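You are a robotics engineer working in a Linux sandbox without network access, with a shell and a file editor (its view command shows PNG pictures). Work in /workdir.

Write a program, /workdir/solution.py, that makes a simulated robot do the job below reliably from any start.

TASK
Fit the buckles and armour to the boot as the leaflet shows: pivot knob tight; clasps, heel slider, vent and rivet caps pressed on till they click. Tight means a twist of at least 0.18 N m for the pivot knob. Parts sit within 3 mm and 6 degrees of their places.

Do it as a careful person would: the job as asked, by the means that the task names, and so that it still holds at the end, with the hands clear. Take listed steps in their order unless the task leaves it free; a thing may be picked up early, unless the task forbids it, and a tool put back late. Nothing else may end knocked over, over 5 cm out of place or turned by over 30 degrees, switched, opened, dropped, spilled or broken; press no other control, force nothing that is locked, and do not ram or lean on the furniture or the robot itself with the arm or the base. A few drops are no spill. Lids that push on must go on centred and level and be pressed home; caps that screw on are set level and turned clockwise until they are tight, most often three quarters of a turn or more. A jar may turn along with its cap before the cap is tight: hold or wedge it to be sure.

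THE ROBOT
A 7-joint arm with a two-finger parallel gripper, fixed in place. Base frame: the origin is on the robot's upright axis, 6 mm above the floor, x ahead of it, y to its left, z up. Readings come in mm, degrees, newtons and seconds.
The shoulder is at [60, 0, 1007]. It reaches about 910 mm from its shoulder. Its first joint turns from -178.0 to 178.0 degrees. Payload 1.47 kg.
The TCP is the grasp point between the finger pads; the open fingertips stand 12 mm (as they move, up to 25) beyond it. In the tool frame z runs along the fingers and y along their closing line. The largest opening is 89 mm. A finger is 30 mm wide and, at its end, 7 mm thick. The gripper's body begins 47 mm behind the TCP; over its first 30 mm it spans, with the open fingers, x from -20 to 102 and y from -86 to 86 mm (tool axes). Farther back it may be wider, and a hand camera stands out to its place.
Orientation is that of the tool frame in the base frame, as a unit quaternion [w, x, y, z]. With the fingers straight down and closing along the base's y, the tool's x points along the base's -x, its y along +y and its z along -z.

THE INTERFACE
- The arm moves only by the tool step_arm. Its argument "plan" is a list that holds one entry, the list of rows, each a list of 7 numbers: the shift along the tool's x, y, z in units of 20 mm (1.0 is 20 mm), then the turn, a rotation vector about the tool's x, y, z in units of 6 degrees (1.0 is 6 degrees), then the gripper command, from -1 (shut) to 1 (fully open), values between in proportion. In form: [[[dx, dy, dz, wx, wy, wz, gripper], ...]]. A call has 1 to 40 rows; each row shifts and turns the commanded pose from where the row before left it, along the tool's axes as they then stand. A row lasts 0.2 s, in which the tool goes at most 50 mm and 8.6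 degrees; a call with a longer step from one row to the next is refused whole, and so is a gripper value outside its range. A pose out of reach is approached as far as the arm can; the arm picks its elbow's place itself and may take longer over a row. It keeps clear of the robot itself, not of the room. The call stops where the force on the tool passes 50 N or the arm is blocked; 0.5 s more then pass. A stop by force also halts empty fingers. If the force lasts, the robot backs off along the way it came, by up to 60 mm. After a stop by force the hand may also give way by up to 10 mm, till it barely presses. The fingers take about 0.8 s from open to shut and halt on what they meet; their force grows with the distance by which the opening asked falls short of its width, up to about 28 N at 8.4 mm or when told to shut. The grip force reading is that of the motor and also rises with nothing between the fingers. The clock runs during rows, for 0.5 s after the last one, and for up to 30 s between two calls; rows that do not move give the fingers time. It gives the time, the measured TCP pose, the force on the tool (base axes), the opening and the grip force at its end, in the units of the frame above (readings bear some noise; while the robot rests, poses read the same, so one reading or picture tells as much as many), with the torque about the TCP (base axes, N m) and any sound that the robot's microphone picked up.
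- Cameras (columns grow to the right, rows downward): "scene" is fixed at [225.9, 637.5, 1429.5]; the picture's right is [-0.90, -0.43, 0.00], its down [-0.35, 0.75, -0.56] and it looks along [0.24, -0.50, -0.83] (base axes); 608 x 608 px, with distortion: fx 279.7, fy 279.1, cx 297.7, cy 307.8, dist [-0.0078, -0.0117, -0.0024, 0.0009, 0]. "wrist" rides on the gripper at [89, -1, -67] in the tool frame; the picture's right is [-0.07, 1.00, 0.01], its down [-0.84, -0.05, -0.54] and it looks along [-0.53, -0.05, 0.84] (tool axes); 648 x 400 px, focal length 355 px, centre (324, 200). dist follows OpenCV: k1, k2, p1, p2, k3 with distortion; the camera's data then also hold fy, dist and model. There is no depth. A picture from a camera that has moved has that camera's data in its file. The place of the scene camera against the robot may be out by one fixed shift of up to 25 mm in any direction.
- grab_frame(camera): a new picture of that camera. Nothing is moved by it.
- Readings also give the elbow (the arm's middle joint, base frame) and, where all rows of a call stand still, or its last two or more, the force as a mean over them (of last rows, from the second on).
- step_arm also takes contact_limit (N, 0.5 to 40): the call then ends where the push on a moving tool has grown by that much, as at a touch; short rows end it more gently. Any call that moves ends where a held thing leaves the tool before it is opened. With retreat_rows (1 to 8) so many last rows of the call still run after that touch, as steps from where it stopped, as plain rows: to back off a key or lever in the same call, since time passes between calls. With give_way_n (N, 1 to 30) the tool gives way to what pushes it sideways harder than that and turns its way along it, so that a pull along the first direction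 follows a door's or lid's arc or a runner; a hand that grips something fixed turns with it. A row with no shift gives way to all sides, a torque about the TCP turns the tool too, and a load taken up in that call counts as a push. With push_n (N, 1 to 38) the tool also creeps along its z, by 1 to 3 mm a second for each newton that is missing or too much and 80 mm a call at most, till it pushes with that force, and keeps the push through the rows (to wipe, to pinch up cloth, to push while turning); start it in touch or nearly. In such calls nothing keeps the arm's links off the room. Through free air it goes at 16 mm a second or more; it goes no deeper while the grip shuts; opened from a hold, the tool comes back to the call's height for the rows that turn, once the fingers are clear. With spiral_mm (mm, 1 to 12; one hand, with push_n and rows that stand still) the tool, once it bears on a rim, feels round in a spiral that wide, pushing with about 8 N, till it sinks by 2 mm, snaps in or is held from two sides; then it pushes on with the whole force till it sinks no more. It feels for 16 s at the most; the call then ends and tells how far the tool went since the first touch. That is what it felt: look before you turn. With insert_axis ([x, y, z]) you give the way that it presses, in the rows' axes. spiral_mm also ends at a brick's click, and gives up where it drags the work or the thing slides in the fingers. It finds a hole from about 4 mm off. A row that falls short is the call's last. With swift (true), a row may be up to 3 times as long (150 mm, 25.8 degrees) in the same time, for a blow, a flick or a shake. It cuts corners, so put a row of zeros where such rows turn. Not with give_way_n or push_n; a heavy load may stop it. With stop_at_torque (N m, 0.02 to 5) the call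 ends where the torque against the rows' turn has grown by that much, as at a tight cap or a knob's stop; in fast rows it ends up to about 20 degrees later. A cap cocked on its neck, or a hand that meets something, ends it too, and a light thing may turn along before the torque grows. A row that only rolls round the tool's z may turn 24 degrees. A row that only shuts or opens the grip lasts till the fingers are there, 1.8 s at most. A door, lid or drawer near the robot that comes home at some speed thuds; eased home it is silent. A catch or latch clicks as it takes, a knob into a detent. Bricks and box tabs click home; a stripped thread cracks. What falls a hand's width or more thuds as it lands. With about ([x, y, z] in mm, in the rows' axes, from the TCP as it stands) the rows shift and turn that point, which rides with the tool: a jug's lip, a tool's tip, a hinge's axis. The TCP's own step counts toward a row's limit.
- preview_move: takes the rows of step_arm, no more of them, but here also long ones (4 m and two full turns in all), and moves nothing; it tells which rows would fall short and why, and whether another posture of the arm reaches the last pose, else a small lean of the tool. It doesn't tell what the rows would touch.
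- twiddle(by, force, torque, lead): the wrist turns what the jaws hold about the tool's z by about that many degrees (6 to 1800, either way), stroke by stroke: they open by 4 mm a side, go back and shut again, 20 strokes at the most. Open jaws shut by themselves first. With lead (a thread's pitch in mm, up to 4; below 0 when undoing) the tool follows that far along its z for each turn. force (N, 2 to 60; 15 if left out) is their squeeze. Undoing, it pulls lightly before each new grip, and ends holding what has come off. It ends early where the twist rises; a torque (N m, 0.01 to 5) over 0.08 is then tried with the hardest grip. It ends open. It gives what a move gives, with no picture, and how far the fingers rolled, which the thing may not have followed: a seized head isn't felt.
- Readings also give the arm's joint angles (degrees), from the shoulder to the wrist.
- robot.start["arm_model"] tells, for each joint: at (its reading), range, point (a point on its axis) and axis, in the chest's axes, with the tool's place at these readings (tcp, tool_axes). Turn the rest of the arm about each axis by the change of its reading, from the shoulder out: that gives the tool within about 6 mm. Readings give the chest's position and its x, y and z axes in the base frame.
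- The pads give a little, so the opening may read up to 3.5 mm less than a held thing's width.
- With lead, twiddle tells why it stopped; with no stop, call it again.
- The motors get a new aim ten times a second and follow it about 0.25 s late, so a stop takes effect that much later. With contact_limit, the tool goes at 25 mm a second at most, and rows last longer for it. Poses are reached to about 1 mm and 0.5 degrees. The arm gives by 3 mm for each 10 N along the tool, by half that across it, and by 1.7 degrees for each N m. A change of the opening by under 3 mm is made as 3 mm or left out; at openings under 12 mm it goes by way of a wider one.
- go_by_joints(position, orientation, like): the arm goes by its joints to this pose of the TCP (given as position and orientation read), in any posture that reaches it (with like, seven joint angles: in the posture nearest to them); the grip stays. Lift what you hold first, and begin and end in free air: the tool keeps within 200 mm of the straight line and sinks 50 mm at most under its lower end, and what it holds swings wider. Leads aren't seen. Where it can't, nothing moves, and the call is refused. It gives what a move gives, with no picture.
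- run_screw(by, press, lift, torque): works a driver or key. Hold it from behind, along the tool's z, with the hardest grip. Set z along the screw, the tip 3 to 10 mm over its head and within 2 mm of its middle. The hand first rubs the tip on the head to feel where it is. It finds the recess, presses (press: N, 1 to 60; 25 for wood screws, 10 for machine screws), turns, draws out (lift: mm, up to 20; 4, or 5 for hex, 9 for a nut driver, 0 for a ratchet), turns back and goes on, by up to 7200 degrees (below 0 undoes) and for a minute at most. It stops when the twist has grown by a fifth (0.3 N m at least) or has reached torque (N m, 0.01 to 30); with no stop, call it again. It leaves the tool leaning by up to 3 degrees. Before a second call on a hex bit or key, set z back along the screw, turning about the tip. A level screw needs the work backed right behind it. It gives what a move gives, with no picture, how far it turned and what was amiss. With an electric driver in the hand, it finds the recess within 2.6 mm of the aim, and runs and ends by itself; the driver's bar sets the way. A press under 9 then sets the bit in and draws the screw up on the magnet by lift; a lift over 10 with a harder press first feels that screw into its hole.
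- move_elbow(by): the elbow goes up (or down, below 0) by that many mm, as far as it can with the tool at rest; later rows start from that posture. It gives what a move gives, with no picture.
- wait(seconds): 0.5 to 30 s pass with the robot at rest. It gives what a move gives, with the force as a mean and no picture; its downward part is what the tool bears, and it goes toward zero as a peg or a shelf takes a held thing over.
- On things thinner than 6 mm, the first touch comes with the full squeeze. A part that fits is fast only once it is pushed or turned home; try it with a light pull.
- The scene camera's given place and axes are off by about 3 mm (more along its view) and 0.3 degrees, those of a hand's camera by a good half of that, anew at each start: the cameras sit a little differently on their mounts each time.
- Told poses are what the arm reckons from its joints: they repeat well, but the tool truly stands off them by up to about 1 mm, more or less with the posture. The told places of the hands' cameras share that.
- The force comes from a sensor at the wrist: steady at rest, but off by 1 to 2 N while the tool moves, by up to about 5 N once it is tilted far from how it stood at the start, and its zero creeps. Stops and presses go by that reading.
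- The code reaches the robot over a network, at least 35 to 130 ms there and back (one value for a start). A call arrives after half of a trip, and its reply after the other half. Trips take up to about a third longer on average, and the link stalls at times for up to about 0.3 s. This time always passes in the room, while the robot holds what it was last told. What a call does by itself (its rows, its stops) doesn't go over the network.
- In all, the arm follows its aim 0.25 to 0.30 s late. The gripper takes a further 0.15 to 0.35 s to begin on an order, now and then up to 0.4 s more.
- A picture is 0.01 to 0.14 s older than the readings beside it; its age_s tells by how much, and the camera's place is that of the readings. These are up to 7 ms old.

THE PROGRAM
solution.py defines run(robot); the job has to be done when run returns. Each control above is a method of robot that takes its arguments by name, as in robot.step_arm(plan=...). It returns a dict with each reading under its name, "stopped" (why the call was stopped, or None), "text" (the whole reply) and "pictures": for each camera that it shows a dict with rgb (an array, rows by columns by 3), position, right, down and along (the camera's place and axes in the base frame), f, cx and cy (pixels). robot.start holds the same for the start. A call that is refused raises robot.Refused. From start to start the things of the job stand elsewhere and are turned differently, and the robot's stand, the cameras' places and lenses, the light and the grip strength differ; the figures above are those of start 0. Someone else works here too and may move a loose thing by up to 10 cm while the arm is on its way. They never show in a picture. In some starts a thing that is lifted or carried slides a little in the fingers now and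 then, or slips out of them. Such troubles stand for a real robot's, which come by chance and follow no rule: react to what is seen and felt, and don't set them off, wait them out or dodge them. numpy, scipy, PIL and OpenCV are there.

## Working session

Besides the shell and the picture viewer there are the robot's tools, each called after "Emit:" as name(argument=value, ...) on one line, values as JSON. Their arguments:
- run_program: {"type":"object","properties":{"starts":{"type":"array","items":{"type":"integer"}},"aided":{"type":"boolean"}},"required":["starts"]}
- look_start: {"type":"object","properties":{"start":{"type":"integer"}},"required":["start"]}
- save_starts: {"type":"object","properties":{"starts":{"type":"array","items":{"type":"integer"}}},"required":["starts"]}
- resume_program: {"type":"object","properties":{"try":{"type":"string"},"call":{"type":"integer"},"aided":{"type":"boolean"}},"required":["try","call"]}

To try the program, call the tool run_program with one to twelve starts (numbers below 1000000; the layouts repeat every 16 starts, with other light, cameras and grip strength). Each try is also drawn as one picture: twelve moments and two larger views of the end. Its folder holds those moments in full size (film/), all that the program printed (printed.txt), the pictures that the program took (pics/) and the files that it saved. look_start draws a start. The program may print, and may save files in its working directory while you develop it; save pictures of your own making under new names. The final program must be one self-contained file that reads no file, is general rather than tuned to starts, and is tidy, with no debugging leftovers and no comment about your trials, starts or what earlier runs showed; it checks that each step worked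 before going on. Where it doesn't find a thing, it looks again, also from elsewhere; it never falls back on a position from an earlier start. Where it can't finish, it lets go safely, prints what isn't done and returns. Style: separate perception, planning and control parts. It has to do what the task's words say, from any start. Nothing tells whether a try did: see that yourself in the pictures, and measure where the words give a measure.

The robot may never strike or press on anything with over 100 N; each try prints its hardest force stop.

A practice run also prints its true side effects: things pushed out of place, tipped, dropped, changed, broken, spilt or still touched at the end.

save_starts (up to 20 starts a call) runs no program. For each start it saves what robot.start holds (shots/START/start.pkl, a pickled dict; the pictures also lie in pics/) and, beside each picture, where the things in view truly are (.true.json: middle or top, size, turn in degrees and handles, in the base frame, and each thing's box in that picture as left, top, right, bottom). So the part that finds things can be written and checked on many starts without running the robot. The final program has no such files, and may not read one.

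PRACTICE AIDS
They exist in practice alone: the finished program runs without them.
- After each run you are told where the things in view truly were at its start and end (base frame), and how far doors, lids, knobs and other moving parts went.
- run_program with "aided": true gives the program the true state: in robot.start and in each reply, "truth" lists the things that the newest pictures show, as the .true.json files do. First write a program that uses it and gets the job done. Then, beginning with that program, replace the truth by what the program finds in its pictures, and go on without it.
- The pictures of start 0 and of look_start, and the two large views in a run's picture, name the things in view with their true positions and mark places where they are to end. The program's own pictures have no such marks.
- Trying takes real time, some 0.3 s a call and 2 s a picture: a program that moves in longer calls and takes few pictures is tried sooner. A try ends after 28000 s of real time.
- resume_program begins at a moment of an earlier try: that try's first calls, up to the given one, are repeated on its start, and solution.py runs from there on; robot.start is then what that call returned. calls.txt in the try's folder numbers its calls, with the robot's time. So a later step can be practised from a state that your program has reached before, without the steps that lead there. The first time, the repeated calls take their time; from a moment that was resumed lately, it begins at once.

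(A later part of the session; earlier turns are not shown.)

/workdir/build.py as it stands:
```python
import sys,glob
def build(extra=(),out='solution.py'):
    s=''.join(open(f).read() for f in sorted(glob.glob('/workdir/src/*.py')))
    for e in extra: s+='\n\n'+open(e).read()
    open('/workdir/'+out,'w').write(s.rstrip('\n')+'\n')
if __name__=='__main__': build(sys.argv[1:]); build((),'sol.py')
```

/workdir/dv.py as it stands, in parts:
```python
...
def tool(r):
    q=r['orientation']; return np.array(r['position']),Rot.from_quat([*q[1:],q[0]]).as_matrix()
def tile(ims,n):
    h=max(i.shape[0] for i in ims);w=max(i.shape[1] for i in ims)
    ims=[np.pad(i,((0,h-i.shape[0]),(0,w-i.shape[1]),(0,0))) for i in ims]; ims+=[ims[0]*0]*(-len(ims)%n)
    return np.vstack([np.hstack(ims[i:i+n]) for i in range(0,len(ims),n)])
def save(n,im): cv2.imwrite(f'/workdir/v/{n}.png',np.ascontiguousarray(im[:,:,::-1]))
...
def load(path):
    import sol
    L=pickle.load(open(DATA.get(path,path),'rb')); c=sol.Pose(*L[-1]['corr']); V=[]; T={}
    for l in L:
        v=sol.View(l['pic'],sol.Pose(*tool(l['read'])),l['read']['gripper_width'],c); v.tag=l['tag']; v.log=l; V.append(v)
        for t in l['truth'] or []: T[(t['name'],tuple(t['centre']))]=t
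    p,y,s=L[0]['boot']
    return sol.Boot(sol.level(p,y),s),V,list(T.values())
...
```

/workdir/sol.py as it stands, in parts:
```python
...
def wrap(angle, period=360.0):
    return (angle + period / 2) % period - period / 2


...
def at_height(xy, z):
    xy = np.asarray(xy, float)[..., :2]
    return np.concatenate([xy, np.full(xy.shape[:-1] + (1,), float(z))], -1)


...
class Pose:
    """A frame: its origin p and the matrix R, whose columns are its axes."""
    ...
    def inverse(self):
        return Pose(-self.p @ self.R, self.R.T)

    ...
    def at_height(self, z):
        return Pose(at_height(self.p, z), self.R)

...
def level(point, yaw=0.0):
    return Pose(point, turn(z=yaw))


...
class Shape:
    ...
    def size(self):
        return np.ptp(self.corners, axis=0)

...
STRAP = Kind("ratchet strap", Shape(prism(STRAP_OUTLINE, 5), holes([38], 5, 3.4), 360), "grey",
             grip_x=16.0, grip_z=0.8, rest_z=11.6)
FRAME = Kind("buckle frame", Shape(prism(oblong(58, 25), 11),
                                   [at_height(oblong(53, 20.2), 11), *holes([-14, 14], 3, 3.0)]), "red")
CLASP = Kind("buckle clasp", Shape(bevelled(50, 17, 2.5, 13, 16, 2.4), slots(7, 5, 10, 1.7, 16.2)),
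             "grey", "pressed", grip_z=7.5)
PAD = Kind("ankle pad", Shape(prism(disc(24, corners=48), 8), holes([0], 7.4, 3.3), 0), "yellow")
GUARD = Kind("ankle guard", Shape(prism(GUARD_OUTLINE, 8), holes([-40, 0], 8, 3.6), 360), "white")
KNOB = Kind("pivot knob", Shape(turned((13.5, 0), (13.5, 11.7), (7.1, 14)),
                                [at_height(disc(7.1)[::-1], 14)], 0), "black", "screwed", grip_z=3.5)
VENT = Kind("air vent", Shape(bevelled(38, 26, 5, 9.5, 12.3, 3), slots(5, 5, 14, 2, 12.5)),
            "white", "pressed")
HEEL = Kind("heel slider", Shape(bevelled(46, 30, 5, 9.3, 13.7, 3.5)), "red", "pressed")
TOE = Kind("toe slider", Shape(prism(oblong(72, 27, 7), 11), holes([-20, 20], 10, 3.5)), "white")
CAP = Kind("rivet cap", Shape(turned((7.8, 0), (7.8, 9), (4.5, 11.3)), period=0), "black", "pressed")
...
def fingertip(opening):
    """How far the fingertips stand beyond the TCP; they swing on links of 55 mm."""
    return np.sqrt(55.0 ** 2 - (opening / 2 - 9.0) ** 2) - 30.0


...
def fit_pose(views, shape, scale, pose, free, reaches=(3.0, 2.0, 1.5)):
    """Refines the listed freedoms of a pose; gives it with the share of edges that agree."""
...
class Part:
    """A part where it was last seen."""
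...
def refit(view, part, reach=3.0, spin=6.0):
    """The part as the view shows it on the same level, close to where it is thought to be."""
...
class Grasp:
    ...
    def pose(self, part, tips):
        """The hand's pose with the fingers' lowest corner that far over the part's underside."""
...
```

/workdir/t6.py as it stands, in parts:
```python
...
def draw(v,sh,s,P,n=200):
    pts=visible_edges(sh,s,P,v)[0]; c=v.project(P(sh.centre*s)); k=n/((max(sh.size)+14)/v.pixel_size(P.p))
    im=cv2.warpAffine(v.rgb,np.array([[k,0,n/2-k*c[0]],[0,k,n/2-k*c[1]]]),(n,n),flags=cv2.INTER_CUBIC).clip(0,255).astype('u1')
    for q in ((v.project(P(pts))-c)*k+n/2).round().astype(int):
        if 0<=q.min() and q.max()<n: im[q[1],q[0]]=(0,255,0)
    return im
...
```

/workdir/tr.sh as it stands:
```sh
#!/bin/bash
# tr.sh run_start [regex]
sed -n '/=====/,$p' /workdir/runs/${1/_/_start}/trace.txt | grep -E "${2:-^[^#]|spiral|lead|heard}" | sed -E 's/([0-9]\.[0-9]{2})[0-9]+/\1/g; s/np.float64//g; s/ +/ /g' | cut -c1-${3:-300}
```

Emit:
resume_program(try="013_start16", call=437, aided=true)

```text
start 16: the program ran to its end; ended at 843 s after 13 calls; force stops 0; side effects: none; picture: runs/014_start16/film.png
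truly, at the start (base frame, mm): ratchet strap middle [82.0, 511.0, 748.0], turned -14.0 degrees; buckle frame middle [691.0, -10.0, 740.0], turned -32.0 degrees; ratchet strap middle [132.0, 499.0, 748.0], turned -14.0 degrees; buckle frame middle [238.0, 607.0, 740.0], turned -50.0 degrees; ratchet strap middle [181.0, 486.0, 748.0], turned -14.0 degrees; buckle frame middle [278.0, 544.0, 740.0], turned -45.0 degrees; ankle pad middle [602.0, 40.0, 738.0], turned -40.0 degrees; ankle guard middle [628.0, 128.0, 739.0], turned -54.0 degrees; toe slider middle [165.0, 642.0, 740.0], turned -23.0 degrees; buckle clasp middle [199.0, 412.0, 742.0], turned -47.0 degrees; buckle clasp middle [294.0, 412.0, 742.0], turned -20.0 degrees; buckle clasp middle [707.0, 139.0, 742.0], turned -55.0 degrees; pivot knob middle [591.0, -80.0, 741.0], turned -60.0 degrees; heel slider middle [742.0, 314.0, 741.0], turned -71.0 degrees; air vent middle [378.0, 228.0, 740.0], turned -76.0 degrees; rivet cap middle [572.0, -5.0, 740.0], turned -45.0 degrees
truly, at the end (base frame, mm): ratchet strap middle [410.0, 405.0, 855.0], turned -47.0 degrees; buckle frame middle [410.0, 476.0, 863.0], turned -47.0 degrees; ratchet strap middle [445.0, 368.0, 855.0], turned -47.0 degrees; buckle frame middle [445.0, 439.0, 863.0], turned 133.0 degrees; ratchet strap middle [374.0, 442.0, 855.0], turned -46.0 degrees; buckle frame middle [481.0, 402.0, 863.0], turned 133.0 degrees; ankle pad middle [541.0, 330.0, 857.0], turned -92.0 degrees; ankle guard middle [526.0, 316.0, 865.0], turned -45.0 degrees; toe slider middle [165.0, 642.0, 740.0], turned -23.0 degrees; buckle clasp middle [410.0, 476.0, 871.0], turned -47.0 degrees; buckle clasp middle [481.0, 402.0, 871.0], turned -48.0 degrees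; buckle clasp middle [446.0, 439.0, 871.0], turned -47.0 degrees; pivot knob middle [536.0, 305.0, 878.0], turned -17.0 degrees; heel slider middle [742.0, 314.0, 741.0], turned -71.0 degrees; air vent middle [378.0, 228.0, 740.0], turned -76.0 degrees; rivet cap middle [572.0, -5.0, 740.0], turned -45.0 degrees
ze': [47.0, 47.0, 8.0], 'yaw': -92.0, 'tilt': 0, 'foot_top_z': [853.0, 861.0]}
    {'name': 'ankle guard', 'centre': [526.0, 316.0, 865.0], 'size': [81.0, 50.0, 9.0], 'yaw': -45.0, 'tilt': 0, 'foot_top_z': [861.0, 870.0]}
    {'name': 'pivot knob', 'centre': [536.0, 305.0, 880.0], 'size': [26.0, 26.0, 14.0], 'yaw': 163.0, 'tilt': 0, 'foot_top_z': [873.0, 887.0]}
tw3 clock: 786.7 | position: [537.0, 304.7, 903.2] | force: [-0.1, -0.3, -0.5] | mean force: [0.07, -0.31, -0.59] | ft_torque: [0.05, -0.01, 0.0] | gripper_width: 38.9 | finger_force: 0.1 | joint angles: [37.7, 21.9, -6.0, 99.1, 2.6, 59.5, 123.2] | fingers rolled: 300.0 | strokes: 3
    {'name': 'ankle pad', 'centre': [541.0, 330.0, 857.0], 'size': [47.0, 47.0, 8.0], 'yaw': -92.0, 'tilt': 0, 'foot_top_z': [853.0, 861.0]}
    {'name': 'ankle guard', 'centre': [526.0, 316.0, 865.0], 'size': [81.0, 50.0, 9.0], 'yaw': -45.0, 'tilt': 0, 'foot_top_z': [861.0, 870.0]}
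    {'name': 'pivot knob', 'centre': [536.0, 305.0, 879.0], 'size': [26.0, 26.0, 14.0], 'yaw': -137.0, 'tilt': 0, 'foot_top_z': [873.0, 886.0]}
tw4 clock: 814.5 | position: [537.1, 304.8, 902.7] | force: [-0.1, -0.1, -0.6] | mean force: [-0.13, -0.1, -0.67] | ft_torque: [0.02, -0.02, 0.01] | gripper_width: 38.9 | finger_force: 0.0 | joint angles: [29.9, 22.1, 3.2, 98.7, -1.7, 59.9, 66.5] | fingers rolled: 300.0 | strokes: 3
    {'name': 'ankle pad', 'centre': [541.0, 330.0, 857.0], 'size': [47.0, 47.0, 8.0], 'yaw': -92.0, 'tilt': 0, 'foot_top_z': [853.0, 861.0]}
    {'name': 'ankle guard', 'centre': [526.0, 316.0, 865.0], 'size': [81.0, 50.0, 9.0], 'yaw': -45.0, 'tilt': 0, 'foot_top_z': [861.0, 870.0]}
    {'name': 'pivot knob', 'centre': [536.0, 305.0, 879.0], 'size': [26.0, 26.0, 14.0], 'yaw': -76.0, 'tilt': 0, 'foot_top_z': [872.0, 885.0]}
tw5 clock: 842.8 | position: [537.0, 304.8, 901.9] | force: [-0.2, -0.3, -0.6] | mean force: [-0.18, -0.32, -0.72] | ft_torque: [0.04, -0.03, 0.01] | gripper_width: 38.9 | finger_force: 0.0 | joint angles: [22.3, 22.5, 12.3, 98.8, -6.4, 59.9, 9.9] | fingers rolled: 300.0 | strokes: 4
    {'name': 'ankle pad', 'centre': [541.0, 330.0, 857.0], 'size': [47.0, 47.0, 8.0], 'yaw': -92.0, 'tilt': 0, 'foot_top_z': [853.0, 861.0]}
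    {'name': 'ankle guard', 'centre': [526.0, 316.0, 865.0], 'size': [81.0, 50.0, 9.0], 'yaw': -45.0, 'tilt': 0, 'foot_top_z': [861.0, 870.0]}
    {'name': 'pivot knob', 'centre': [536.0, 305.0, 878.0], 'size': [26.0, 26.0, 14.0], 'yaw': -17.0, 'tilt': 0, 'foot_top_z': [871.0, 884.0]}
```

```bash
cd /workdir && cat > xk.py <<'E'
import numpy as np
def show(robot,r,tag):
    print(tag,' | '.join(l for l in r['text'].split('\n') if not l.startswith(('chest','truth','elbow','joints allow','orientation','force','gripper_w','finger_f'))))
    y=robot.grab_frame(camera='wrist')
    for t in y.get('truth') or []:
        if t['name'] in('pivot knob',): print('   ',t['yaw'],t['foot_top_z'])
def run(robot):
    show(robot,robot.start,'start')
    for i in range(4):
        r=robot.twiddle(by=1800,force=20,torque=0.26,lead=1.0)
        show(robot,r,'tw%d'%i); print(r['stopped'],[k for k in r])
E
cp xk.py solution.py; head -12 runs/014_start16/printed.txt | cut -c1-260
```

```text
start clock: 692.1 | position: [536.1, 304.1, 904.9] | force: [0.0, -0.3, -0.3] | mean force: [0.06, -0.27, -0.26] | ft_torque: [0.06, -0.03, 0.02] | gripper_width: 25.9 | finger_force: 28.1 | joint angles: [32.4, 21.4, 0.2, 99.3, -0.1, 59.4, 4.4]
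    {'name': 'ankle pad', 'centre': [541.0, 330.0, 857.0], 'size': [47.0, 47.0, 8.0], 'yaw': -92.0, 'tilt': 0, 'foot_top_z': [853.0, 861.0]}
    {'name': 'ankle guard', 'centre': [526.0, 316.0, 865.0], 'size': [81.0, 50.0, 9.0], 'yaw': -45.0, 'tilt': 0, 'foot_top_z': [861.0, 870.0]}
    {'name': 'pivot knob', 'centre': [536.0, 305.0, 883.0], 'size': [26.0, 26.0, 14.0], 'yaw': -17.0, 'tilt': 0, 'foot_top_z': [876.0, 889.0]}
tw0 clock: 711.1 | position: [537.0, 304.5, 904.3] | force: [0.1, -0.3, -0.5] | mean force: [0.04, -0.27, -0.44] | ft_torque: [0.06, 0.02, 0.0] | gripper_width: 38.9 | finger_force: 0.1 | joint angles: [43.4, 21.9, -12.6, 99.4, 5.6, 59.2, 120.5] | fingers roll
    {'name': 'ankle pad', 'centre': [541.0, 330.0, 857.0], 'size': [47.0, 47.0, 8.0], 'yaw': -92.0, 'tilt': 0, 'foot_top_z': [853.0, 861.0]}
    {'name': 'ankle guard', 'centre': [526.0, 316.0, 865.0], 'size': [81.0, 50.0, 9.0], 'yaw': -45.0, 'tilt': 0, 'foot_top_z': [861.0, 870.0]}
    {'name': 'pivot knob', 'centre': [536.0, 305.0, 882.0], 'size': [26.0, 26.0, 14.0], 'yaw': 43.0, 'tilt': 0, 'foot_top_z': [875.0, 889.0]}
tw1 clock: 738.2 | position: [537.2, 304.3, 904.0] | force: [0.1, -0.3, -0.6] | mean force: [-0.01, -0.41, -0.58] | ft_torque: [0.06, 0.02, -0.01] | gripper_width: 38.9 | finger_force: 0.0 | joint angles: [32.9, 21.7, -0.5, 99.2, 0.5, 59.4, 63.9] | fingers rol
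    {'name': 'ankle pad', 'centre': [541.0, 330.0, 857.0], 'size': [47.0, 47.0, 8.0], 'yaw': -92.0, 'tilt': 0, 'foot_top_z': [853.0, 861.0]}
    {'name': 'ankle guard', 'centre': [526.0, 316.0, 865.0], 'size': [81.0, 50.0, 9.0], 'yaw': -45.0, 'tilt': 0, 'foot_top_z': [861.0, 870.0]}
    {'name': 'pivot knob', 'centre': [536.0, 305.0, 881.0], 'size': [26.0, 26.0, 14.0], 'yaw': 103.0, 'tilt': 0, 'foot_top_z': [874.0, 888.0]}
```

Emit:
resume_program(try="013_start16", call=437, aided=true)

```text
start 16: the program ran to its end; ended at 879 s after 9 calls; force stops 0; side effects: none; picture: runs/015_start16/film.png
truly, at the start (base frame, mm): ratchet strap middle [82.0, 511.0, 748.0], turned -14.0 degrees; buckle frame middle [691.0, -10.0, 740.0], turned -32.0 degrees; ratchet strap middle [132.0, 499.0, 748.0], turned -14.0 degrees; buckle frame middle [238.0, 607.0, 740.0], turned -50.0 degrees; ratchet strap middle [181.0, 486.0, 748.0], turned -14.0 degrees; buckle frame middle [278.0, 544.0, 740.0], turned -45.0 degrees; ankle pad middle [602.0, 40.0, 738.0], turned -40.0 degrees; ankle guard middle [628.0, 128.0, 739.0], turned -54.0 degrees; toe slider middle [165.0, 642.0, 740.0], turned -23.0 degrees; buckle clasp middle [199.0, 412.0, 742.0], turned -47.0 degrees; buckle clasp middle [294.0, 412.0, 742.0], turned -20.0 degrees; buckle clasp middle [707.0, 139.0, 742.0], turned -55.0 degrees; pivot knob middle [591.0, -80.0, 741.0], turned -60.0 degrees; heel slider middle [742.0, 314.0, 741.0], turned -71.0 degrees; air vent middle [378.0, 228.0, 740.0], turned -76.0 degrees; rivet cap middle [572.0, -5.0, 740.0], turned -45.0 degrees
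truly, at the end (base frame, mm): ratchet strap middle [410.0, 405.0, 855.0], turned -47.0 degrees; buckle frame middle [410.0, 476.0, 863.0], turned -47.0 degrees; ratchet strap middle [445.0, 368.0, 855.0], turned -47.0 degrees; buckle frame middle [445.0, 439.0, 863.0], turned 133.0 degrees; ratchet strap middle [374.0, 442.0, 855.0], turned -46.0 degrees; buckle frame middle [481.0, 402.0, 863.0], turned 133.0 degrees; ankle pad middle [541.0, 330.0, 857.0], turned -92.0 degrees; ankle guard middle [526.0, 316.0, 865.0], turned -45.0 degrees; toe slider middle [165.0, 642.0, 740.0], turned -23.0 degrees; buckle clasp middle [410.0, 476.0, 871.0], turned -47.0 degrees; buckle clasp middle [481.0, 402.0, 871.0], turned -48.0 degrees; buckle clasp middle [446.0, 439.0, 871.0], turned -47.0 degrees; pivot knob middle [536.0, 305.0, 876.0], turned 105.0 degrees; heel slider middle [742.0, 314.0, 741.0], turned -71.0 degrees; air vent middle [378.0, 228.0, 740.0], turned -76.0 degrees; rivet cap middle [572.0, -5.0, 740.0], turned -45.0 degrees
start clock: 692.1 | position: [536.1, 304.1, 904.9] | mean force: [0.06, -0.27, -0.26] | ft_torque: [0.06, -0.03, 0.02] | joint angles: [32.4, 21.4, 0.2, 99.3, -0.1, 59.4, 4.4]
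    -17.0 [876.0, 889.0]
tw0 clock: 756.2 | position: [536.9, 304.4, 903.4] | mean force: [-0.13, -0.18, -0.67] | ft_torque: [0.05, -0.02, -0.01] | joint angles: [42.9, 21.7, -12.2, 99.8, 6.0, 58.8, 160.7] | fingers rolled: 1060.0 | strokes: 7
    3.0 [873.0, 886.0]
None ['stopped', 'text', 'clock', 'position', 'orientation', 'force', 'mean force', 'ft_torque', 'gripper_width', 'finger_force', 'joint angles', 'elbow', 'chest position', 'chest axes', 'fingers rolled', 'strokes', 'truth', 'pictures']
tw1 clock: 819.9 | position: [536.5, 304.2, 902.7] | mean force: [-0.12, -0.05, -0.58] | ft_torque: [0.05, 0.01, 0.01] | joint angles: [41.1, 21.6, -9.9, 100.0, 4.3, 58.5, 162.2] | fingers rolled: 900.0 | strokes: 6
    -177.0 [870.0, 884.0]
None ['stopped', 'text', 'clock', 'position', 'orientation', 'force', 'mean force', 'ft_torque', 'gripper_width', 'finger_force', 'joint angles', 'elbow', 'chest position', 'chest axes', 'fingers rolled', 'strokes', 'truth', 'pictures']
tw2 clock: 866.4 | position: [536.7, 304.5, 902.0] | mean force: [-0.14, -0.21, -0.7] | ft_torque: [0.02, -0.03, 0.01] | joint angles: [20.3, 21.7, 14.0, 100.4, -5.9, 58.0, 1.4] | fingers rolled: 412.0 | strokes: 5 | stopped: the twist at the wrist rose to the torque asked for
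    113.0 [869.0, 883.0]
the twist at the wrist rose to the torque asked for ['stopped', 'text', 'clock', 'position', 'orientation', 'force', 'mean force', 'ft_torque', 'gripper_width', 'finger_force', 'joint angles', 'elbow', 'chest position', 'chest axes', 'fingers rolled', 'strokes', 'truth', 'pictures']
tw3 clock: 878.7 | position: [536.6, 304.4, 902.1] | mean force: [-0.4, -0.01, -0.78] | ft_torque: [0.02, -0.07, 0.0] | joint angles: [21.1, 21.6, 13.1, 100.4, -5.6, 58.0, 7.4] | fingers rolled: 1.0 | strokes: 2 | stopped: the twist at the wrist rose to the torque asked for
    105.0 [869.0, 883.0]
the twist at the wrist rose to the torque asked for ['stopped', 'text', 'clock', 'position', 'orientation', 'force', 'mean force', 'ft_torque', 'gripper_width', 'finger_force', 'joint angles', 'elbow', 'chest position', 'chest axes', 'fingers rolled', 'strokes', 'truth', 'pictures']
```

```bash
cd /workdir && cat runs/015_start16/printed.txt | cut -c1-420
```

```text
start clock: 692.1 | position: [536.1, 304.1, 904.9] | mean force: [0.06, -0.27, -0.26] | ft_torque: [0.06, -0.03, 0.02] | joint angles: [32.4, 21.4, 0.2, 99.3, -0.1, 59.4, 4.4]
    -17.0 [876.0, 889.0]
tw0 clock: 756.2 | position: [536.9, 304.4, 903.4] | mean force: [-0.13, -0.18, -0.67] | ft_torque: [0.05, -0.02, -0.01] | joint angles: [42.9, 21.7, -12.2, 99.8, 6.0, 58.8, 160.7] | fingers rolled: 1060.0 | strokes: 7
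    3.0 [873.0, 886.0]
None ['stopped', 'text', 'clock', 'position', 'orientation', 'force', 'mean force', 'ft_torque', 'gripper_width', 'finger_force', 'joint angles', 'elbow', 'chest position', 'chest axes', 'fingers rolled', 'strokes', 'truth', 'pictures']
tw1 clock: 819.9 | position: [536.5, 304.2, 902.7] | mean force: [-0.12, -0.05, -0.58] | ft_torque: [0.05, 0.01, 0.01] | joint angles: [41.1, 21.6, -9.9, 100.0, 4.3, 58.5, 162.2] | fingers rolled: 900.0 | strokes: 6
    -177.0 [870.0, 884.0]
None ['stopped', 'text', 'clock', 'position', 'orientation', 'force', 'mean force', 'ft_torque', 'gripper_width', 'finger_force', 'joint angles', 'elbow', 'chest position', 'chest axes', 'fingers rolled', 'strokes', 'truth', 'pictures']
tw2 clock: 866.4 | position: [536.7, 304.5, 902.0] | mean force: [-0.14, -0.21, -0.7] | ft_torque: [0.02, -0.03, 0.01] | joint angles: [20.3, 21.7, 14.0, 100.4, -5.9, 58.0, 1.4] | fingers rolled: 412.0 | strokes: 5 | stopped: the twist at the wrist rose to the torque asked for
    113.0 [869.0, 883.0]
the twist at the wrist rose to the torque asked for ['stopped', 'text', 'clock', 'position', 'orientation', 'force', 'mean force', 'ft_torque', 'gripper_width', 'finger_force', 'joint angles', 'elbow', 'chest position', 'chest axes', 'fingers rolled', 'strokes', 'truth', 'pictures']
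tw3 clock: 878.7 | position: [536.6, 304.4, 902.1] | mean force: [-0.4, -0.01, -0.78] | ft_torque: [0.02, -0.07, 0.0] | joint angles: [21.1, 21.6, 13.1, 100.4, -5.6, 58.0, 7.4] | fingers rolled: 1.0 | strokes: 2 | stopped: the twist at the wrist rose to the torque asked for
    105.0 [869.0, 883.0]
the twist at the wrist rose to the torque asked for ['stopped', 'text', 'clock', 'position', 'orientation', 'force', 'mean force', 'ft_torque', 'gripper_width', 'finger_force', 'joint angles', 'elbow', 'chest position', 'chest axes', 'fingers rolled', 'strokes', 'truth', 'pictures']
```

```bash
cd /workdir; ./tr.sh 013_16 '^(=====|touch|held|seat|press|truth|move)' 120 | tr '\n' ' ' | sed 's/=====/\n/g'; python3 - <<'E'
import json,glob,collections
n=collections.Counter()
for f in glob.glob('/workdir/shots/*/pics/*scene*.true.json'):
    T=json.load(open(f)); T=T if isinstance(T,list) else T.get('things',T)
    for t in T: n[(t['name'],t.get('tilt'))]+=1
print(n)
E
```

```text
 ratchet strap touch True 1.09 held 0.68 [-15.12 0.07 25.81] [-0.39 0.13 0.09] -0.27 seat [ 0.22 0.07 -1.31] [-0.1 0.1 -0.1] truth [-0.32 -0.08 1.45] -89.61 
 ratchet strap touch True 1.29 held 0.71 [-14.29 -0.12 25.57] [-0.41 -0.03 0.04] 0.12 seat [ 0.33 -0.05 -1.3 ] [ 0. 0.4 -0.3] truth [ 0.23 -0.24 0.45] -89.61 
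 ratchet strap touch True 1.22 held 0.71 [-15.35 -0.1 25.82] [-0.34 -0.12 -0.06] 0.12 seat [ 0.63 0.14 -1.33] [ 0. 0.5 -0.3] truth [0.05 0.29 1.45] -89.61 
 buckle frame touch True 1.50 held 0.36 [ 0.26 -1.19 25.54] [-0.25 -0.26 2.94] 0.12 seat [-0.05 -1.12 -5.29] [-1.3 2.7 -0.2] press [ 0.6 -1.45 -4.29] [-0.2 -0.9 -0.3] truth [-0.8 -0.29 0.69] -89.61 
 buckle frame touch True 1.41 held 0.37 [ 0.49 -0.78 25.92] [ 0.28 0.28 -177.74] 0.12 seat [ 0.51 -0.63 -4.91] [-0.1 1.8 0. ] press [-0.07 -0.79 -1.31] [0.6 1.2 0.1] truth [ 0.98 -0.23 0.69] 270.38 
 buckle frame move Grasp(yaw=(90.0), along=(0.0), width=(56.31), spare=16.0, tilt=0, lean=(0.0), doubt=(1.0)) touch True 1.43 held 0.42 [ 0.08 -0.55 22.2 ] [ 0.17 -0.07 90.06] 0.08 touch True 1.45 held 0.36 [ 1.1 -0.82 25.78] [ -0. 0. -177.63] -0.27 seat [ 0.49 -0.5 -4.54] [0.8 2.9 0.3] press [ 0.35 -0.5 -1.54] [0.5 1.2 0.1] truth [ 0.44 -0.07 0.69] 269.38 
 buckle clasp touch True 1.08 held 0.55 [ 0.56 0.94 32.16] [ 0.24 -0.27 -0.93] -0.20 seat [ 0.31 0.62 -3.89] [ 2.2 0.8 -0.4] press [ 0.42 1.67 -2.48] [-1.2 -0.1 -1.9] truth [-0.8 -0.29 2.38] -90.61 
 buckle clasp touch True 1.20 held 0.57 [ 0.88 0.66 32.63] [ 0.04 -0.11 -0.8 ] -0.20 seat [ 0.88 0.1 -3.71] [ 1.2 -0.4 -0.1] press [ 0.29 1.33 -2.21] [ 0.1 0.2 -0.1] truth [-0.26 -0.46 2.38] -90.61 
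 buckle clasp move Grasp(yaw=(0.0), along=0.0, width=(16.50), spare=16.0, tilt=30, lean=(0.0), doubt=(3.0)) touch True 1.04 held 0.44 [-17.11 0.48 32.14] [ -0.27 -29.91 1.33] 0.29 touch True 1.28 held 0.41 [ 1.32 0.98 32.85] [ 0.07 0.09 -1.16] -0.20 seat [-0.06 0.16 -8.29] [-0.1 -0.2 0.5] press [ 5.86 0.95 -2.4 ] [-0.2 0.5 -0.2] truth [-0.44 0.07 2.38] -91.61 
 ankle pad touch True 1.34 held 0.57 [ 0.94 0.25 23.99] [-0. -0. 14.95] -0.20 seat [ -1.55 -4.71 -17.89] [ 0.2 0.5 -0.1] press [ -1.81 -3.8 -17.79] [-4.5 6.3 6.5] truth [-7.44 5.11 19. ] -46.61 
 ankle guard touch True 1.28 held 0.45 [ 0.94 0.18 23.66] [ 0.15 -0.21 0.53] -0.00 seat [-0.1 -0.36 -1.36] [-0.1 -0.1 0.1] truth [-1.04 0.01 1.23] 1.38 
 pivot knob touch True 1.10 held 0.52 [ 1.12 -0.05 28.42] [ -0. 0.11 -15.17] -0.31 seat [ 0.53 0.15 -8.82] [ 0. -0.3 -0.3] truth [-0.33 0.65 5.55] -40.61 
 air vent touch True 1.22 held 0.56 [ 0.79 0.2 25.51] [ 0.34 0.22 179.89] -0.04 seat [ 0.77 0.29 -2.88] [ 0.1 -0.1 -0.5] press [ 0.91 0.01 -1.58] [-0.7 0.1 -1.8] truth [-0.28 -0.12 0.91] 270.38 
 heel slider move Grasp(yaw=(0.0), along=0.0, width=(29.12), spare=16.0, tilt=12, lean=(0.0), doubt=(1.20)) touch True 1.47 held 0.45 [-6.12 0.48 27.39] [ 0.07 -12.12 -0.27] 0.07 move Grasp(yaw=(30.0), along=0.0, width=(45.18), spare=16.0, tilt=12, lean=(0.0), doubt=(7.2)) touch True 1.28 held 0.45 [-6.56 0. 25.85] [ -3.62 -11.77 31.82] -2.38 touch True 1.16 held 0.44 [-0.02 -0.27 26.27] [ 0.03 0.36 -179.25] 0.07 seat [-0.03 -0.11 -5.51] [-0.4 -0.3 -0.7] press [-0.53 -0.47 -1.51] [ 0.2 0.3 -0.2] truth [0.3 0.34 1.23] 90.38 
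 toe slider touch True 1.34 held 0.53 [ 1.1 -0.21 25.69] [-0.06 0.1 0.94] 0.18 seat [ 0.22 0.59 -17.59] [-0.3 0. -0.6] press [ 2.74 2.92 -1.6 ] [-0.5 0.5 -0.5] truth [-0.2 -0.59 0.54] -89.61 
 rivet cap touch True 1.14 held 0.56 [ 0.8 0.06 26.48] [-0.11 0.34 -0.23] -0.34 seat [-0.1 -0.66 -5.41] [-0.1 0.1 -0.4] press [-0.82 -0.93 0.29] [-0.4 -0.2 -0.3] truth [ 0.28 -0.24 0.72] -44.61 
 rivet cap move Grasp(yaw=15, along=0.0, width=(15.14), spare=16.0, tilt=30, lean=(0.0), doubt=(3.0)) touch True 1.68 held 0.70 [-13.57 0.15 27.56] [ -4.07 -30. 14.77] -0.04 touch True 1.39 held 0.51 [ 1.39 -0.31 26.35] [-0.34 -0.11 15.06] -0.34 seat [ 0.22 0.47 -5.36] [-1.1 -2.3 0.7] press [-0.7 0.69 -0.47] [ 0. -0.1 -0.2] Counter({('ratchet strap', 0): 66, ('buckle frame', 0): 66, ('buckle clasp', 0): 66, ('ankle pad', 0): 22, ('ankle guard', 0): 22, ('toe slider', 0): 22, ('pivot knob', 0): 22, ('heel slider', 0): 22, ('air vent', 0): 22, ('rivet cap', 0): 20, ('strap rest', 0): 2})
```

```bash
cd /workdir && cat t6.py | head -60; grep -E "^(=====|held|near|#[0-9]+ pic)" runs/013_start16/trace.txt | awk '/pic/{p=$3} /^=====/{printf "\n%s %s:",$2,$3} /^near/{printf " n%s",p} /^held/{printf " h%s",p}'; grep -E "^(=====|held|near|#[0-9]+ pic)" runs/013_start2/trace.txt | awk '/pic/{p=$3} /^=====/{printf "\n%s %s:",$2,$3} /^near/{printf " n%s",p} /^held/{printf " h%s",p}'
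```

```text
from dv import *
from sol import *
import sys
M={ # name: (params, builder, yaw offset from truth)
'ratchet strap':([97,18,4,5,38.5,3.5],lambda p:Shape(prism(oblong(*p[:3]),p[3]),holes([p[4]],p[3],p[5]),360),90),
'buckle frame':([58,25,11,14,3.5,3.4],lambda p:Shape(prism(oblong(*p[:2]),p[2]),holes([-p[3],p[3]],p[4],p[5])),90),
'buckle clasp':([50,17,3,13,15.7,2.5,5.6,10,1.6],lambda p:Shape(bevelled(*p[:6]),slots(7,*p[6:9],p[4]+.2)),90),
'ankle pad':([24,8,3.4],lambda p:Shape(prism(disc(p[0],0,48),p[1]),holes([0],p[1]-.6,p[2]),0),0),
'ankle guard':([27.7,22.3,16,8.7,25.6,-9.2,25.6,-51.6,10.5,-56.5,8,3.4],lambda p:Shape(prism([(p[0],0),*p[1:9].reshape(4,2),(p[9],0),*(p[1:9].reshape(4,2)[::-1]*[1,-1])],p[10]),holes([-40,0],p[10],p[11]),360),0),
'pivot knob':([13.5,10,7,14],lambda p:Shape(turned((p[0],0),(p[0],p[1]),(p[2],p[3])),[at_height(disc(p[2])[::-1],p[3])],0),0),
'air vent':([38,26,5,10,12.5,3,5,14,1.8],lambda p:Shape(bevelled(*p[:6]),slots(5,*p[6:9],p[4]+.2)),90),
'heel slider':([46,30,5,10,13.7,3.5],lambda p:Shape(bevelled(*p[:6])),90),
'toe slider':([72,27,7,11,20,3.4],lambda p:Shape(prism(oblong(*p[:3]),p[3]),holes([-p[4],p[4]],p[3]-.6,p[5])),90),
'rivet cap':([7.8,9,4.5,11.3],lambda p:Shape(turned((p[0],0),(p[0],p[1]),(p[2],p[3])),[],0),0)}
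def draw(v,sh,s,P,n=200):
    pts=visible_edges(sh,s,P,v)[0]; c=v.project(P(sh.centre*s)); k=n/((max(sh.size)+14)/v.pixel_size(P.p))
    im=cv2.warpAffine(v.rgb,np.array([[k,0,n/2-k*c[0]],[0,k,n/2-k*c[1]]]),(n,n),flags=cv2.INTER_CUBIC).clip(0,255).astype('u1')
    for q in ((v.project(P(pts))-c)*k+n/2).round().astype(int):
        if 0<=q.min() and q.max()<n: im[q[1],q[0]]=(0,255,0)
    return im
def shapefit(name,p,mk,inst):
    p=np.array(p,float);p0=p.copy()
    def sc(p): sh=mk(p); return np.mean([fit_pose(V,sh,s,P,[0,1,5],(1.5,))[1] for V,s,P in inst])-.002*((p-p0)**2).sum()
    for st in (.5,.25,.12):
        for I in inst: I[2]=fit_pose(I[0],mk(p),I[1],I[2],[0,1,5])[0]
        best=sc(p)
        for k in range(len(p)):
            for d in (st,-st):
                for _ in range(3):
                    q=p.copy();q[k]+=d;s=sc(q)
                    if s>best+1e-4: p,best=q,s
                    else: break
    print(name,p,round(best,2)); return p
if __name__=='__main__':
  L=pickle.load(open('runs/004_start0/log.pkl','rb')); c=small_move([-2.35,-1.1,2.55,-.08,-.01,.16]); ims=[]
  W=[View(l['pic'],Pose(*tool(l['read'])),88.8,c) for l in L]
  for i,vs in zip((12,15,6,7,1,13,11,2,8,14),[(18,19),(20,21),(22,23),(24,25),(26,27),(28,29),(24,25,10,14),(32,33),(34,35),(36,37)]):
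    t=L[0]['truth'][i]; p,mk,dy=M[t['name']]; sh=mk(np.array(p,float)); V=[W[k] for k in vs]
    P=level([*t['centre'][:2],734.2+(11.5 if i==2 else 0)],t['yaw']+dy)@Pose(-sh.centre*FLAT*.97)
    I=[V,.97,P]; p=shapefit(t['name'],p,mk,[I]); print('     ',I[2].p-P.p,fit_pose(V,mk(p),.97,I[2],[0,1,2,5])[0].p[2].round(1))
    ims+=[draw(v,mk(p),.97,I[2],260) for v in V[:2]]
  save('a',tile(ims,5))
def groups(v,p):
    pts,found,n,w,mark=match_edges(v,p.kind.shape,p.scale,p.pose,1.5); miss=((v.project(p.pose(pts))-found)*n).sum(1); z=(pts[:,2]/p.scale).round(1)
    return ' '.join('[%s z%g n%d w%.2f m%.2f+-%.2f]'%('M' if m else 'E',h,g.sum(),w[g].mean(),miss[g].mean(),miss[g].std()) for m in (0,1) for h in np.unique(z) for g in [(mark==m)&(z==h)] if g.sum()>5)

ratchet strap: n38 h39
ratchet strap: n44 h45
ratchet strap: n50 h51
buckle frame: n56 h57
buckle frame: n62 h63
buckle frame: n68 h69 n71 h72
buckle clasp: n77 h78
buckle clasp: n83 h84
buckle clasp: n89 h90 n92 h93
ankle pad: n98 h99
ankle guard: n104 h105
pivot knob: n110 h111
air vent: n116 h117
heel slider: n122 h123 n130 h131 n133 h134
toe slider: n139 h140
rivet cap: n145 h146
rivet cap: n151 h152 n154 h155
ratchet strap: n22 h23
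ratchet strap: n28 h29
ratchet strap: n34 h35
buckle frame: n40 h41
buckle frame: n46 h47
buckle frame: n52 h53
buckle clasp: n58 h59 n61 h62
buckle clasp: n67 h68 n70 h71
buckle clasp: n76 h77 n79 h80
ankle pad: n85 h86
ankle guard: n151 h152
pivot knob: n157 h158
air vent: n163 h164
heel slider: n169 h170 n172 h173
toe slider: n178 h179
rivet cap: n184 h185 n187 h188
rivet cap: n193 h194
```

```bash
cd /workdir && cat > t14.py <<'E'
from dv import *
from sol import *
from t6 import draw,groups
H={'16':[(STRAP,39),(FRAME,57),(FRAME,63),(CLASP,78),(CLASP,93),(PAD,99),(GUARD,105),(KNOB,111),(VENT,117),(HEEL,134),(TOE,140),(CAP,146)],
   '2':[(STRAP,23),(FRAME,41),(FRAME,47),(CLASP,62),(CLASP,71),(GUARD,152),(KNOB,158),(VENT,164),(HEEL,173),(TOE,179),(CAP,188),(CAP,194)]}
def insts(st):
    b,V,T=load(f'runs/013_start{st}/log.pkl')
    for k,i in H[st]:
        v=V[i]; s=b.scale
        z=v.tool.p[2]-(fingertip(k.shape.size[1]*s)+1.2+k.grip_z*s)
        best=None
        for flip in (0,180):
            P=level(at_height(v.tool.p,z),v.tool.yaw+flip)@Pose([-k.grip_x*s,0,0])
            p=refit(v,Part(k,P,s),1.5,2)
            if best is None or p.score>best.score: best=p
        yield b,V[i-1],v,best
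if __name__=='__main__':
  ims=[]
  for st in H:
    for b,n,v,p in insts(st):
        h=v.tool.inverse()@p.pose; q=refit(n,p); hq=v.tool.inverse()@q.pose
        r,sc=fit_pose([n,v],p.kind.shape,p.scale,p.pose,[0,1,2,5])
        print(p.kind.name,'%.2f'%p.score,h.p,'%.1f'%wrap(p.pose.yaw-v.tool.yaw,180),'near %.2f'%q.score,hq.p[:2],'%.1f'%wrap(q.pose.yaw-v.tool.yaw,180),'plane-table %.2f'%(p.pose.p[2]-b.table-p.kind.rest_z*b.scale),'stereo',(r.p-p.pose.p)@v.tool.R)
        if st=='16': ims.append(draw(v,p.kind.shape,p.scale,p.pose,380))
  save('a',tile(ims,4))
E
python3 build.py; python3 t14.py
```

```text
ratchet strap 0.68 [-16.08  -0.09  27.01] -0.1 near 0.66 [-15.87  -0.29] 0.1 plane-table -0.10 stereo [ 0.57 -0.09 -0.67]
buckle frame 0.44 [-1.    1.27 27.27] 3.0 near 0.48 [-0.45 -0.02] -0.1 plane-table -0.24 stereo [ 0.61 -0.32 -0.54]
buckle frame 0.48 [-0.41 -0.83 27.27] -2.2 near 0.57 [-0.14 -0.01] 0.3 plane-table 0.06 stereo [-0.16  0.88  0.39]
buckle clasp 0.51 [-0.71 -0.5  33.47] -2.1 near 0.60 [ 0.01 -0.65] -0.5 plane-table -0.24 stereo [ 1.77 -0.11 -1.79]
buckle clasp 0.45 [ 0.71  1.03 33.48] 0.9 near 0.45 [0.62 0.21] 0.1 plane-table 0.66 stereo [-0.39 -0.02  0.41]
ankle pad 0.67 [-0.83  0.38 25.47] 0.0 near 0.58 [-0.08 -0.16] 0.0 plane-table -0.14 stereo [ 0.01 -0.37  0.49]
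ankle guard 0.24 [ 0.29  0.12 25.  ] -1.7 near 0.38 [ 0.11 -0.2 ] -0.9 plane-table -0.07 stereo [ 1.03 -0.25 -2.31]
pivot knob 0.51 [-0.09 -0.22 29.44] 0.0 near 0.70 [0.21 0.06] 0.0 plane-table 0.09 stereo [ 0.18  0.23 -0.04]
air vent 0.53 [-0.97  0.16 27.25] -0.0 near 0.64 [-0.36  0.5 ] -0.0 plane-table -0.51 stereo [ 1.68  0.25 -1.65]
heel slider 0.47 [-0.49 -0.29 27.08] -0.3 near 0.56 [ 0.26 -0.23] -0.3 plane-table 0.35 stereo [ 0.32 -0.09  0.39]
toe slider 0.38 [ 0.15 -0.35 27.21] -1.3 near 0.55 [0.13 0.65] -0.1 plane-table -0.18 stereo [ 0.63  0.95 -1.24]
rivet cap 0.56 [-0.03 -0.1  27.35] 0.0 near 0.81 [ 0.15 -0.09] 0.0 plane-table 0.29 stereo [ 0.31  0.03 -0.27]
ratchet strap 0.73 [-15.12   0.02  26.95] -0.2 near 0.91 [-15.37  -0.06] -0.2 plane-table -0.79 stereo [ 0.59 -0.01 -1.08]
buckle frame 0.76 [-0.85  0.2  27.26] -0.1 near 0.75 [-0.43 -0.28] -0.0 plane-table -0.82 stereo [ 0.78 -0.39 -0.78]
buckle frame 0.55 [-2.02  0.11 27.26] -0.1 near 0.67 [-1.29 -0.9 ] 0.4 plane-table -1.02 stereo [ 1.28 -0.95 -1.23]
buckle clasp 0.67 [-1.58  0.72 33.29] 1.2 near 0.64 [-1.01 -0.15] 0.4 plane-table -1.15 stereo [ 1.44 -0.15 -1.32]
buckle clasp 0.55 [-0.9   1.04 33.28] 1.1 near 0.62 [-0.38  0.85] -0.0 plane-table -0.95 stereo [ 1.48 -0.17 -1.41]
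ankle guard 0.24 [-1.91  0.16 25.16] -1.4 near 0.15 [-2.25  0.06] 4.9 plane-table -1.32 stereo [ 1.94  0.02 -1.78]
pivot knob 0.62 [-1.54  0.1  29.38] 0.0 near 0.83 [-1.09  0.13] 0.0 plane-table -1.04 stereo [ 1.44  0.03 -1.23]
air vent 0.51 [-1.81  0.71 27.23] -0.1 near 0.68 [-1.04  0.62] -0.3 plane-table -1.30 stereo [ 2.22 -0.01 -2.04]
heel slider 0.61 [-0.97  0.43 27.09] -0.0 near 0.77 [-0.36  0.  ] -0.2 plane-table -0.95 stereo [ 0.87 -0.31 -0.68]
toe slider 0.55 [-0.92  0.14 27.2 ] -0.2 near 0.81 [-0.6   0.27] 0.0 plane-table -0.96 stereo [ 1.    0.12 -1.33]
rivet cap 0.60 [-1.32  0.25 27.31] 0.0 near 0.88 [-0.71 -0.05] 0.0 plane-table -0.47 stereo [ 1.75 -0.24 -1.69]
rivet cap 0.58 [ 0.16  0.43 27.31] 0.0 near 0.88 [ 0.51 -0.41] 0.0 plane-table -0.17 stereo [ 0.67 -0.82 -0.47]
```

View /workdir/v/a.png

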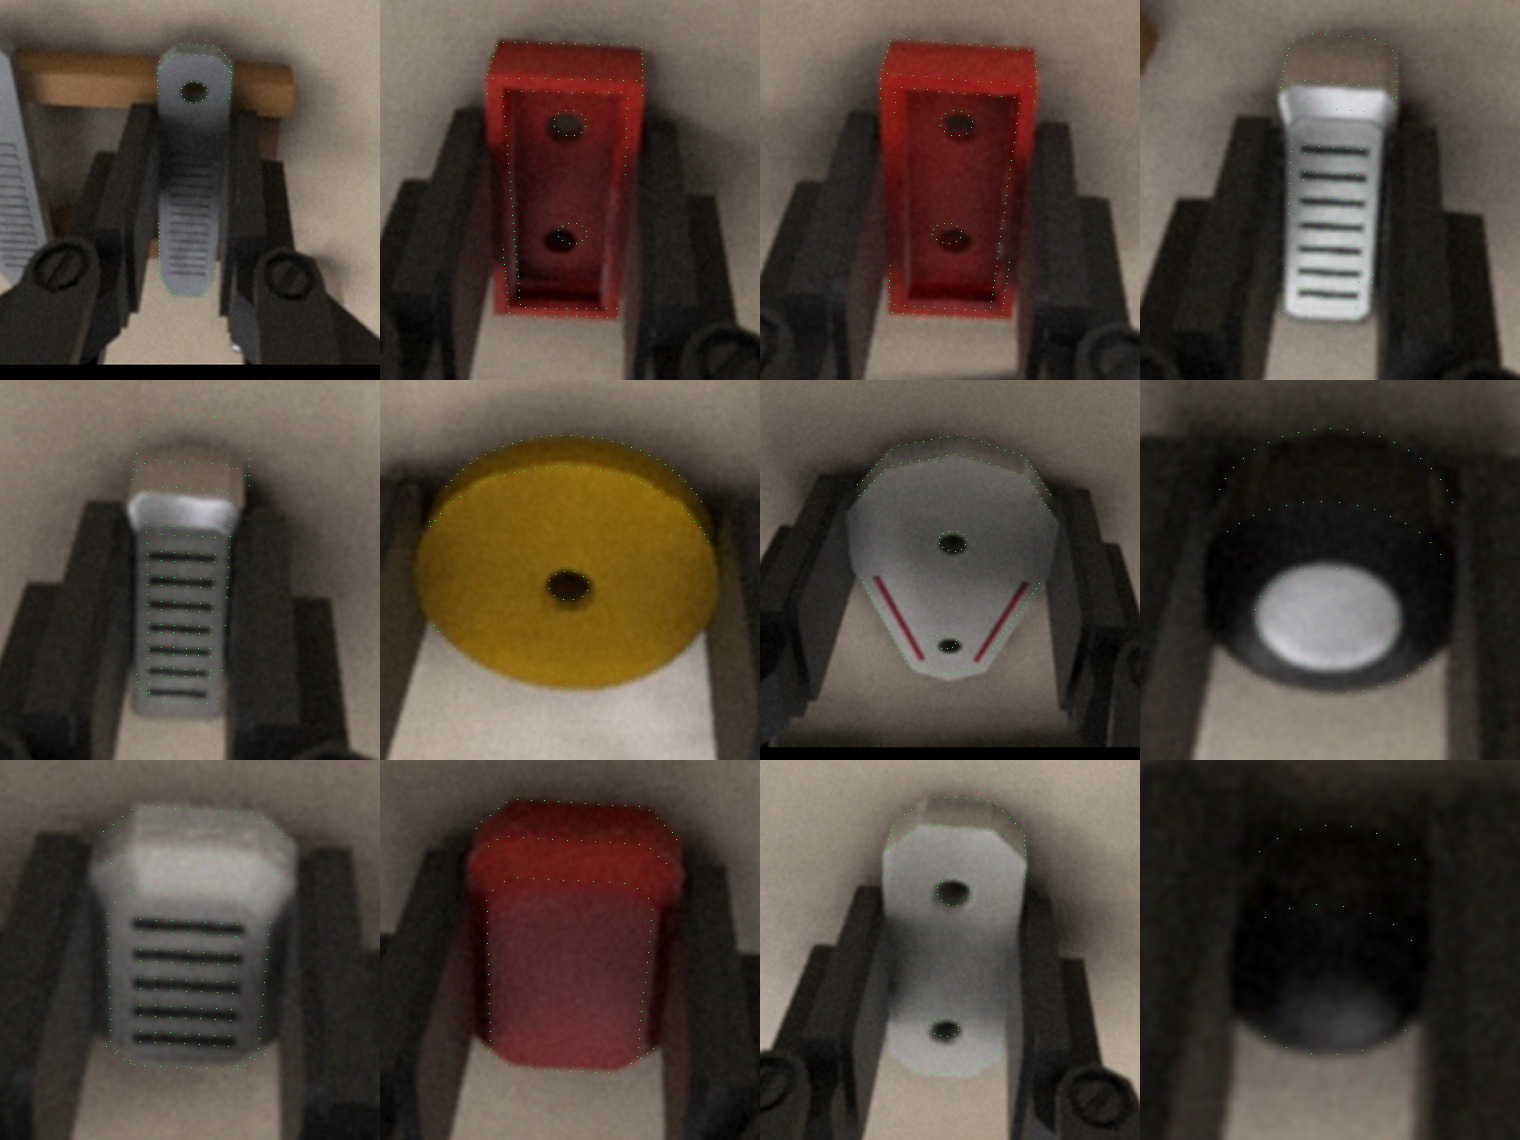

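```bash
cd /workdir && ./tr.sh 013_2 '^(touch)' | tr '\n' ' '; cat > t15.py <<'E'
from t14 import *
ims=[]
for st in ('16',):
    b,V,T=load(f'runs/013_start{st}/log.pkl')
    for k,i in H[st]:
        for v in V[i:i+2]:
            ims.append(v.rgb[5:345,220:470].astype('u1'))
save('a',tile(ims,8))
E
python3 t15.py
```

```text
touch True 0.54 touch True 0.89 touch True 0.61 touch True 0.56 touch True 0.27 touch True 0.38 touch True 0.52 touch True 0.31 touch True 0.14 touch True 0.39 touch True -0.05 touch True 0.55 touch True 0.07 touch True 0.46 touch True 0.16 touch True 0.10 touch True 0.35 touch True 0.31 touch True 0.43 touch True 0.35 touch True 0.42 touch True 0.28 
```

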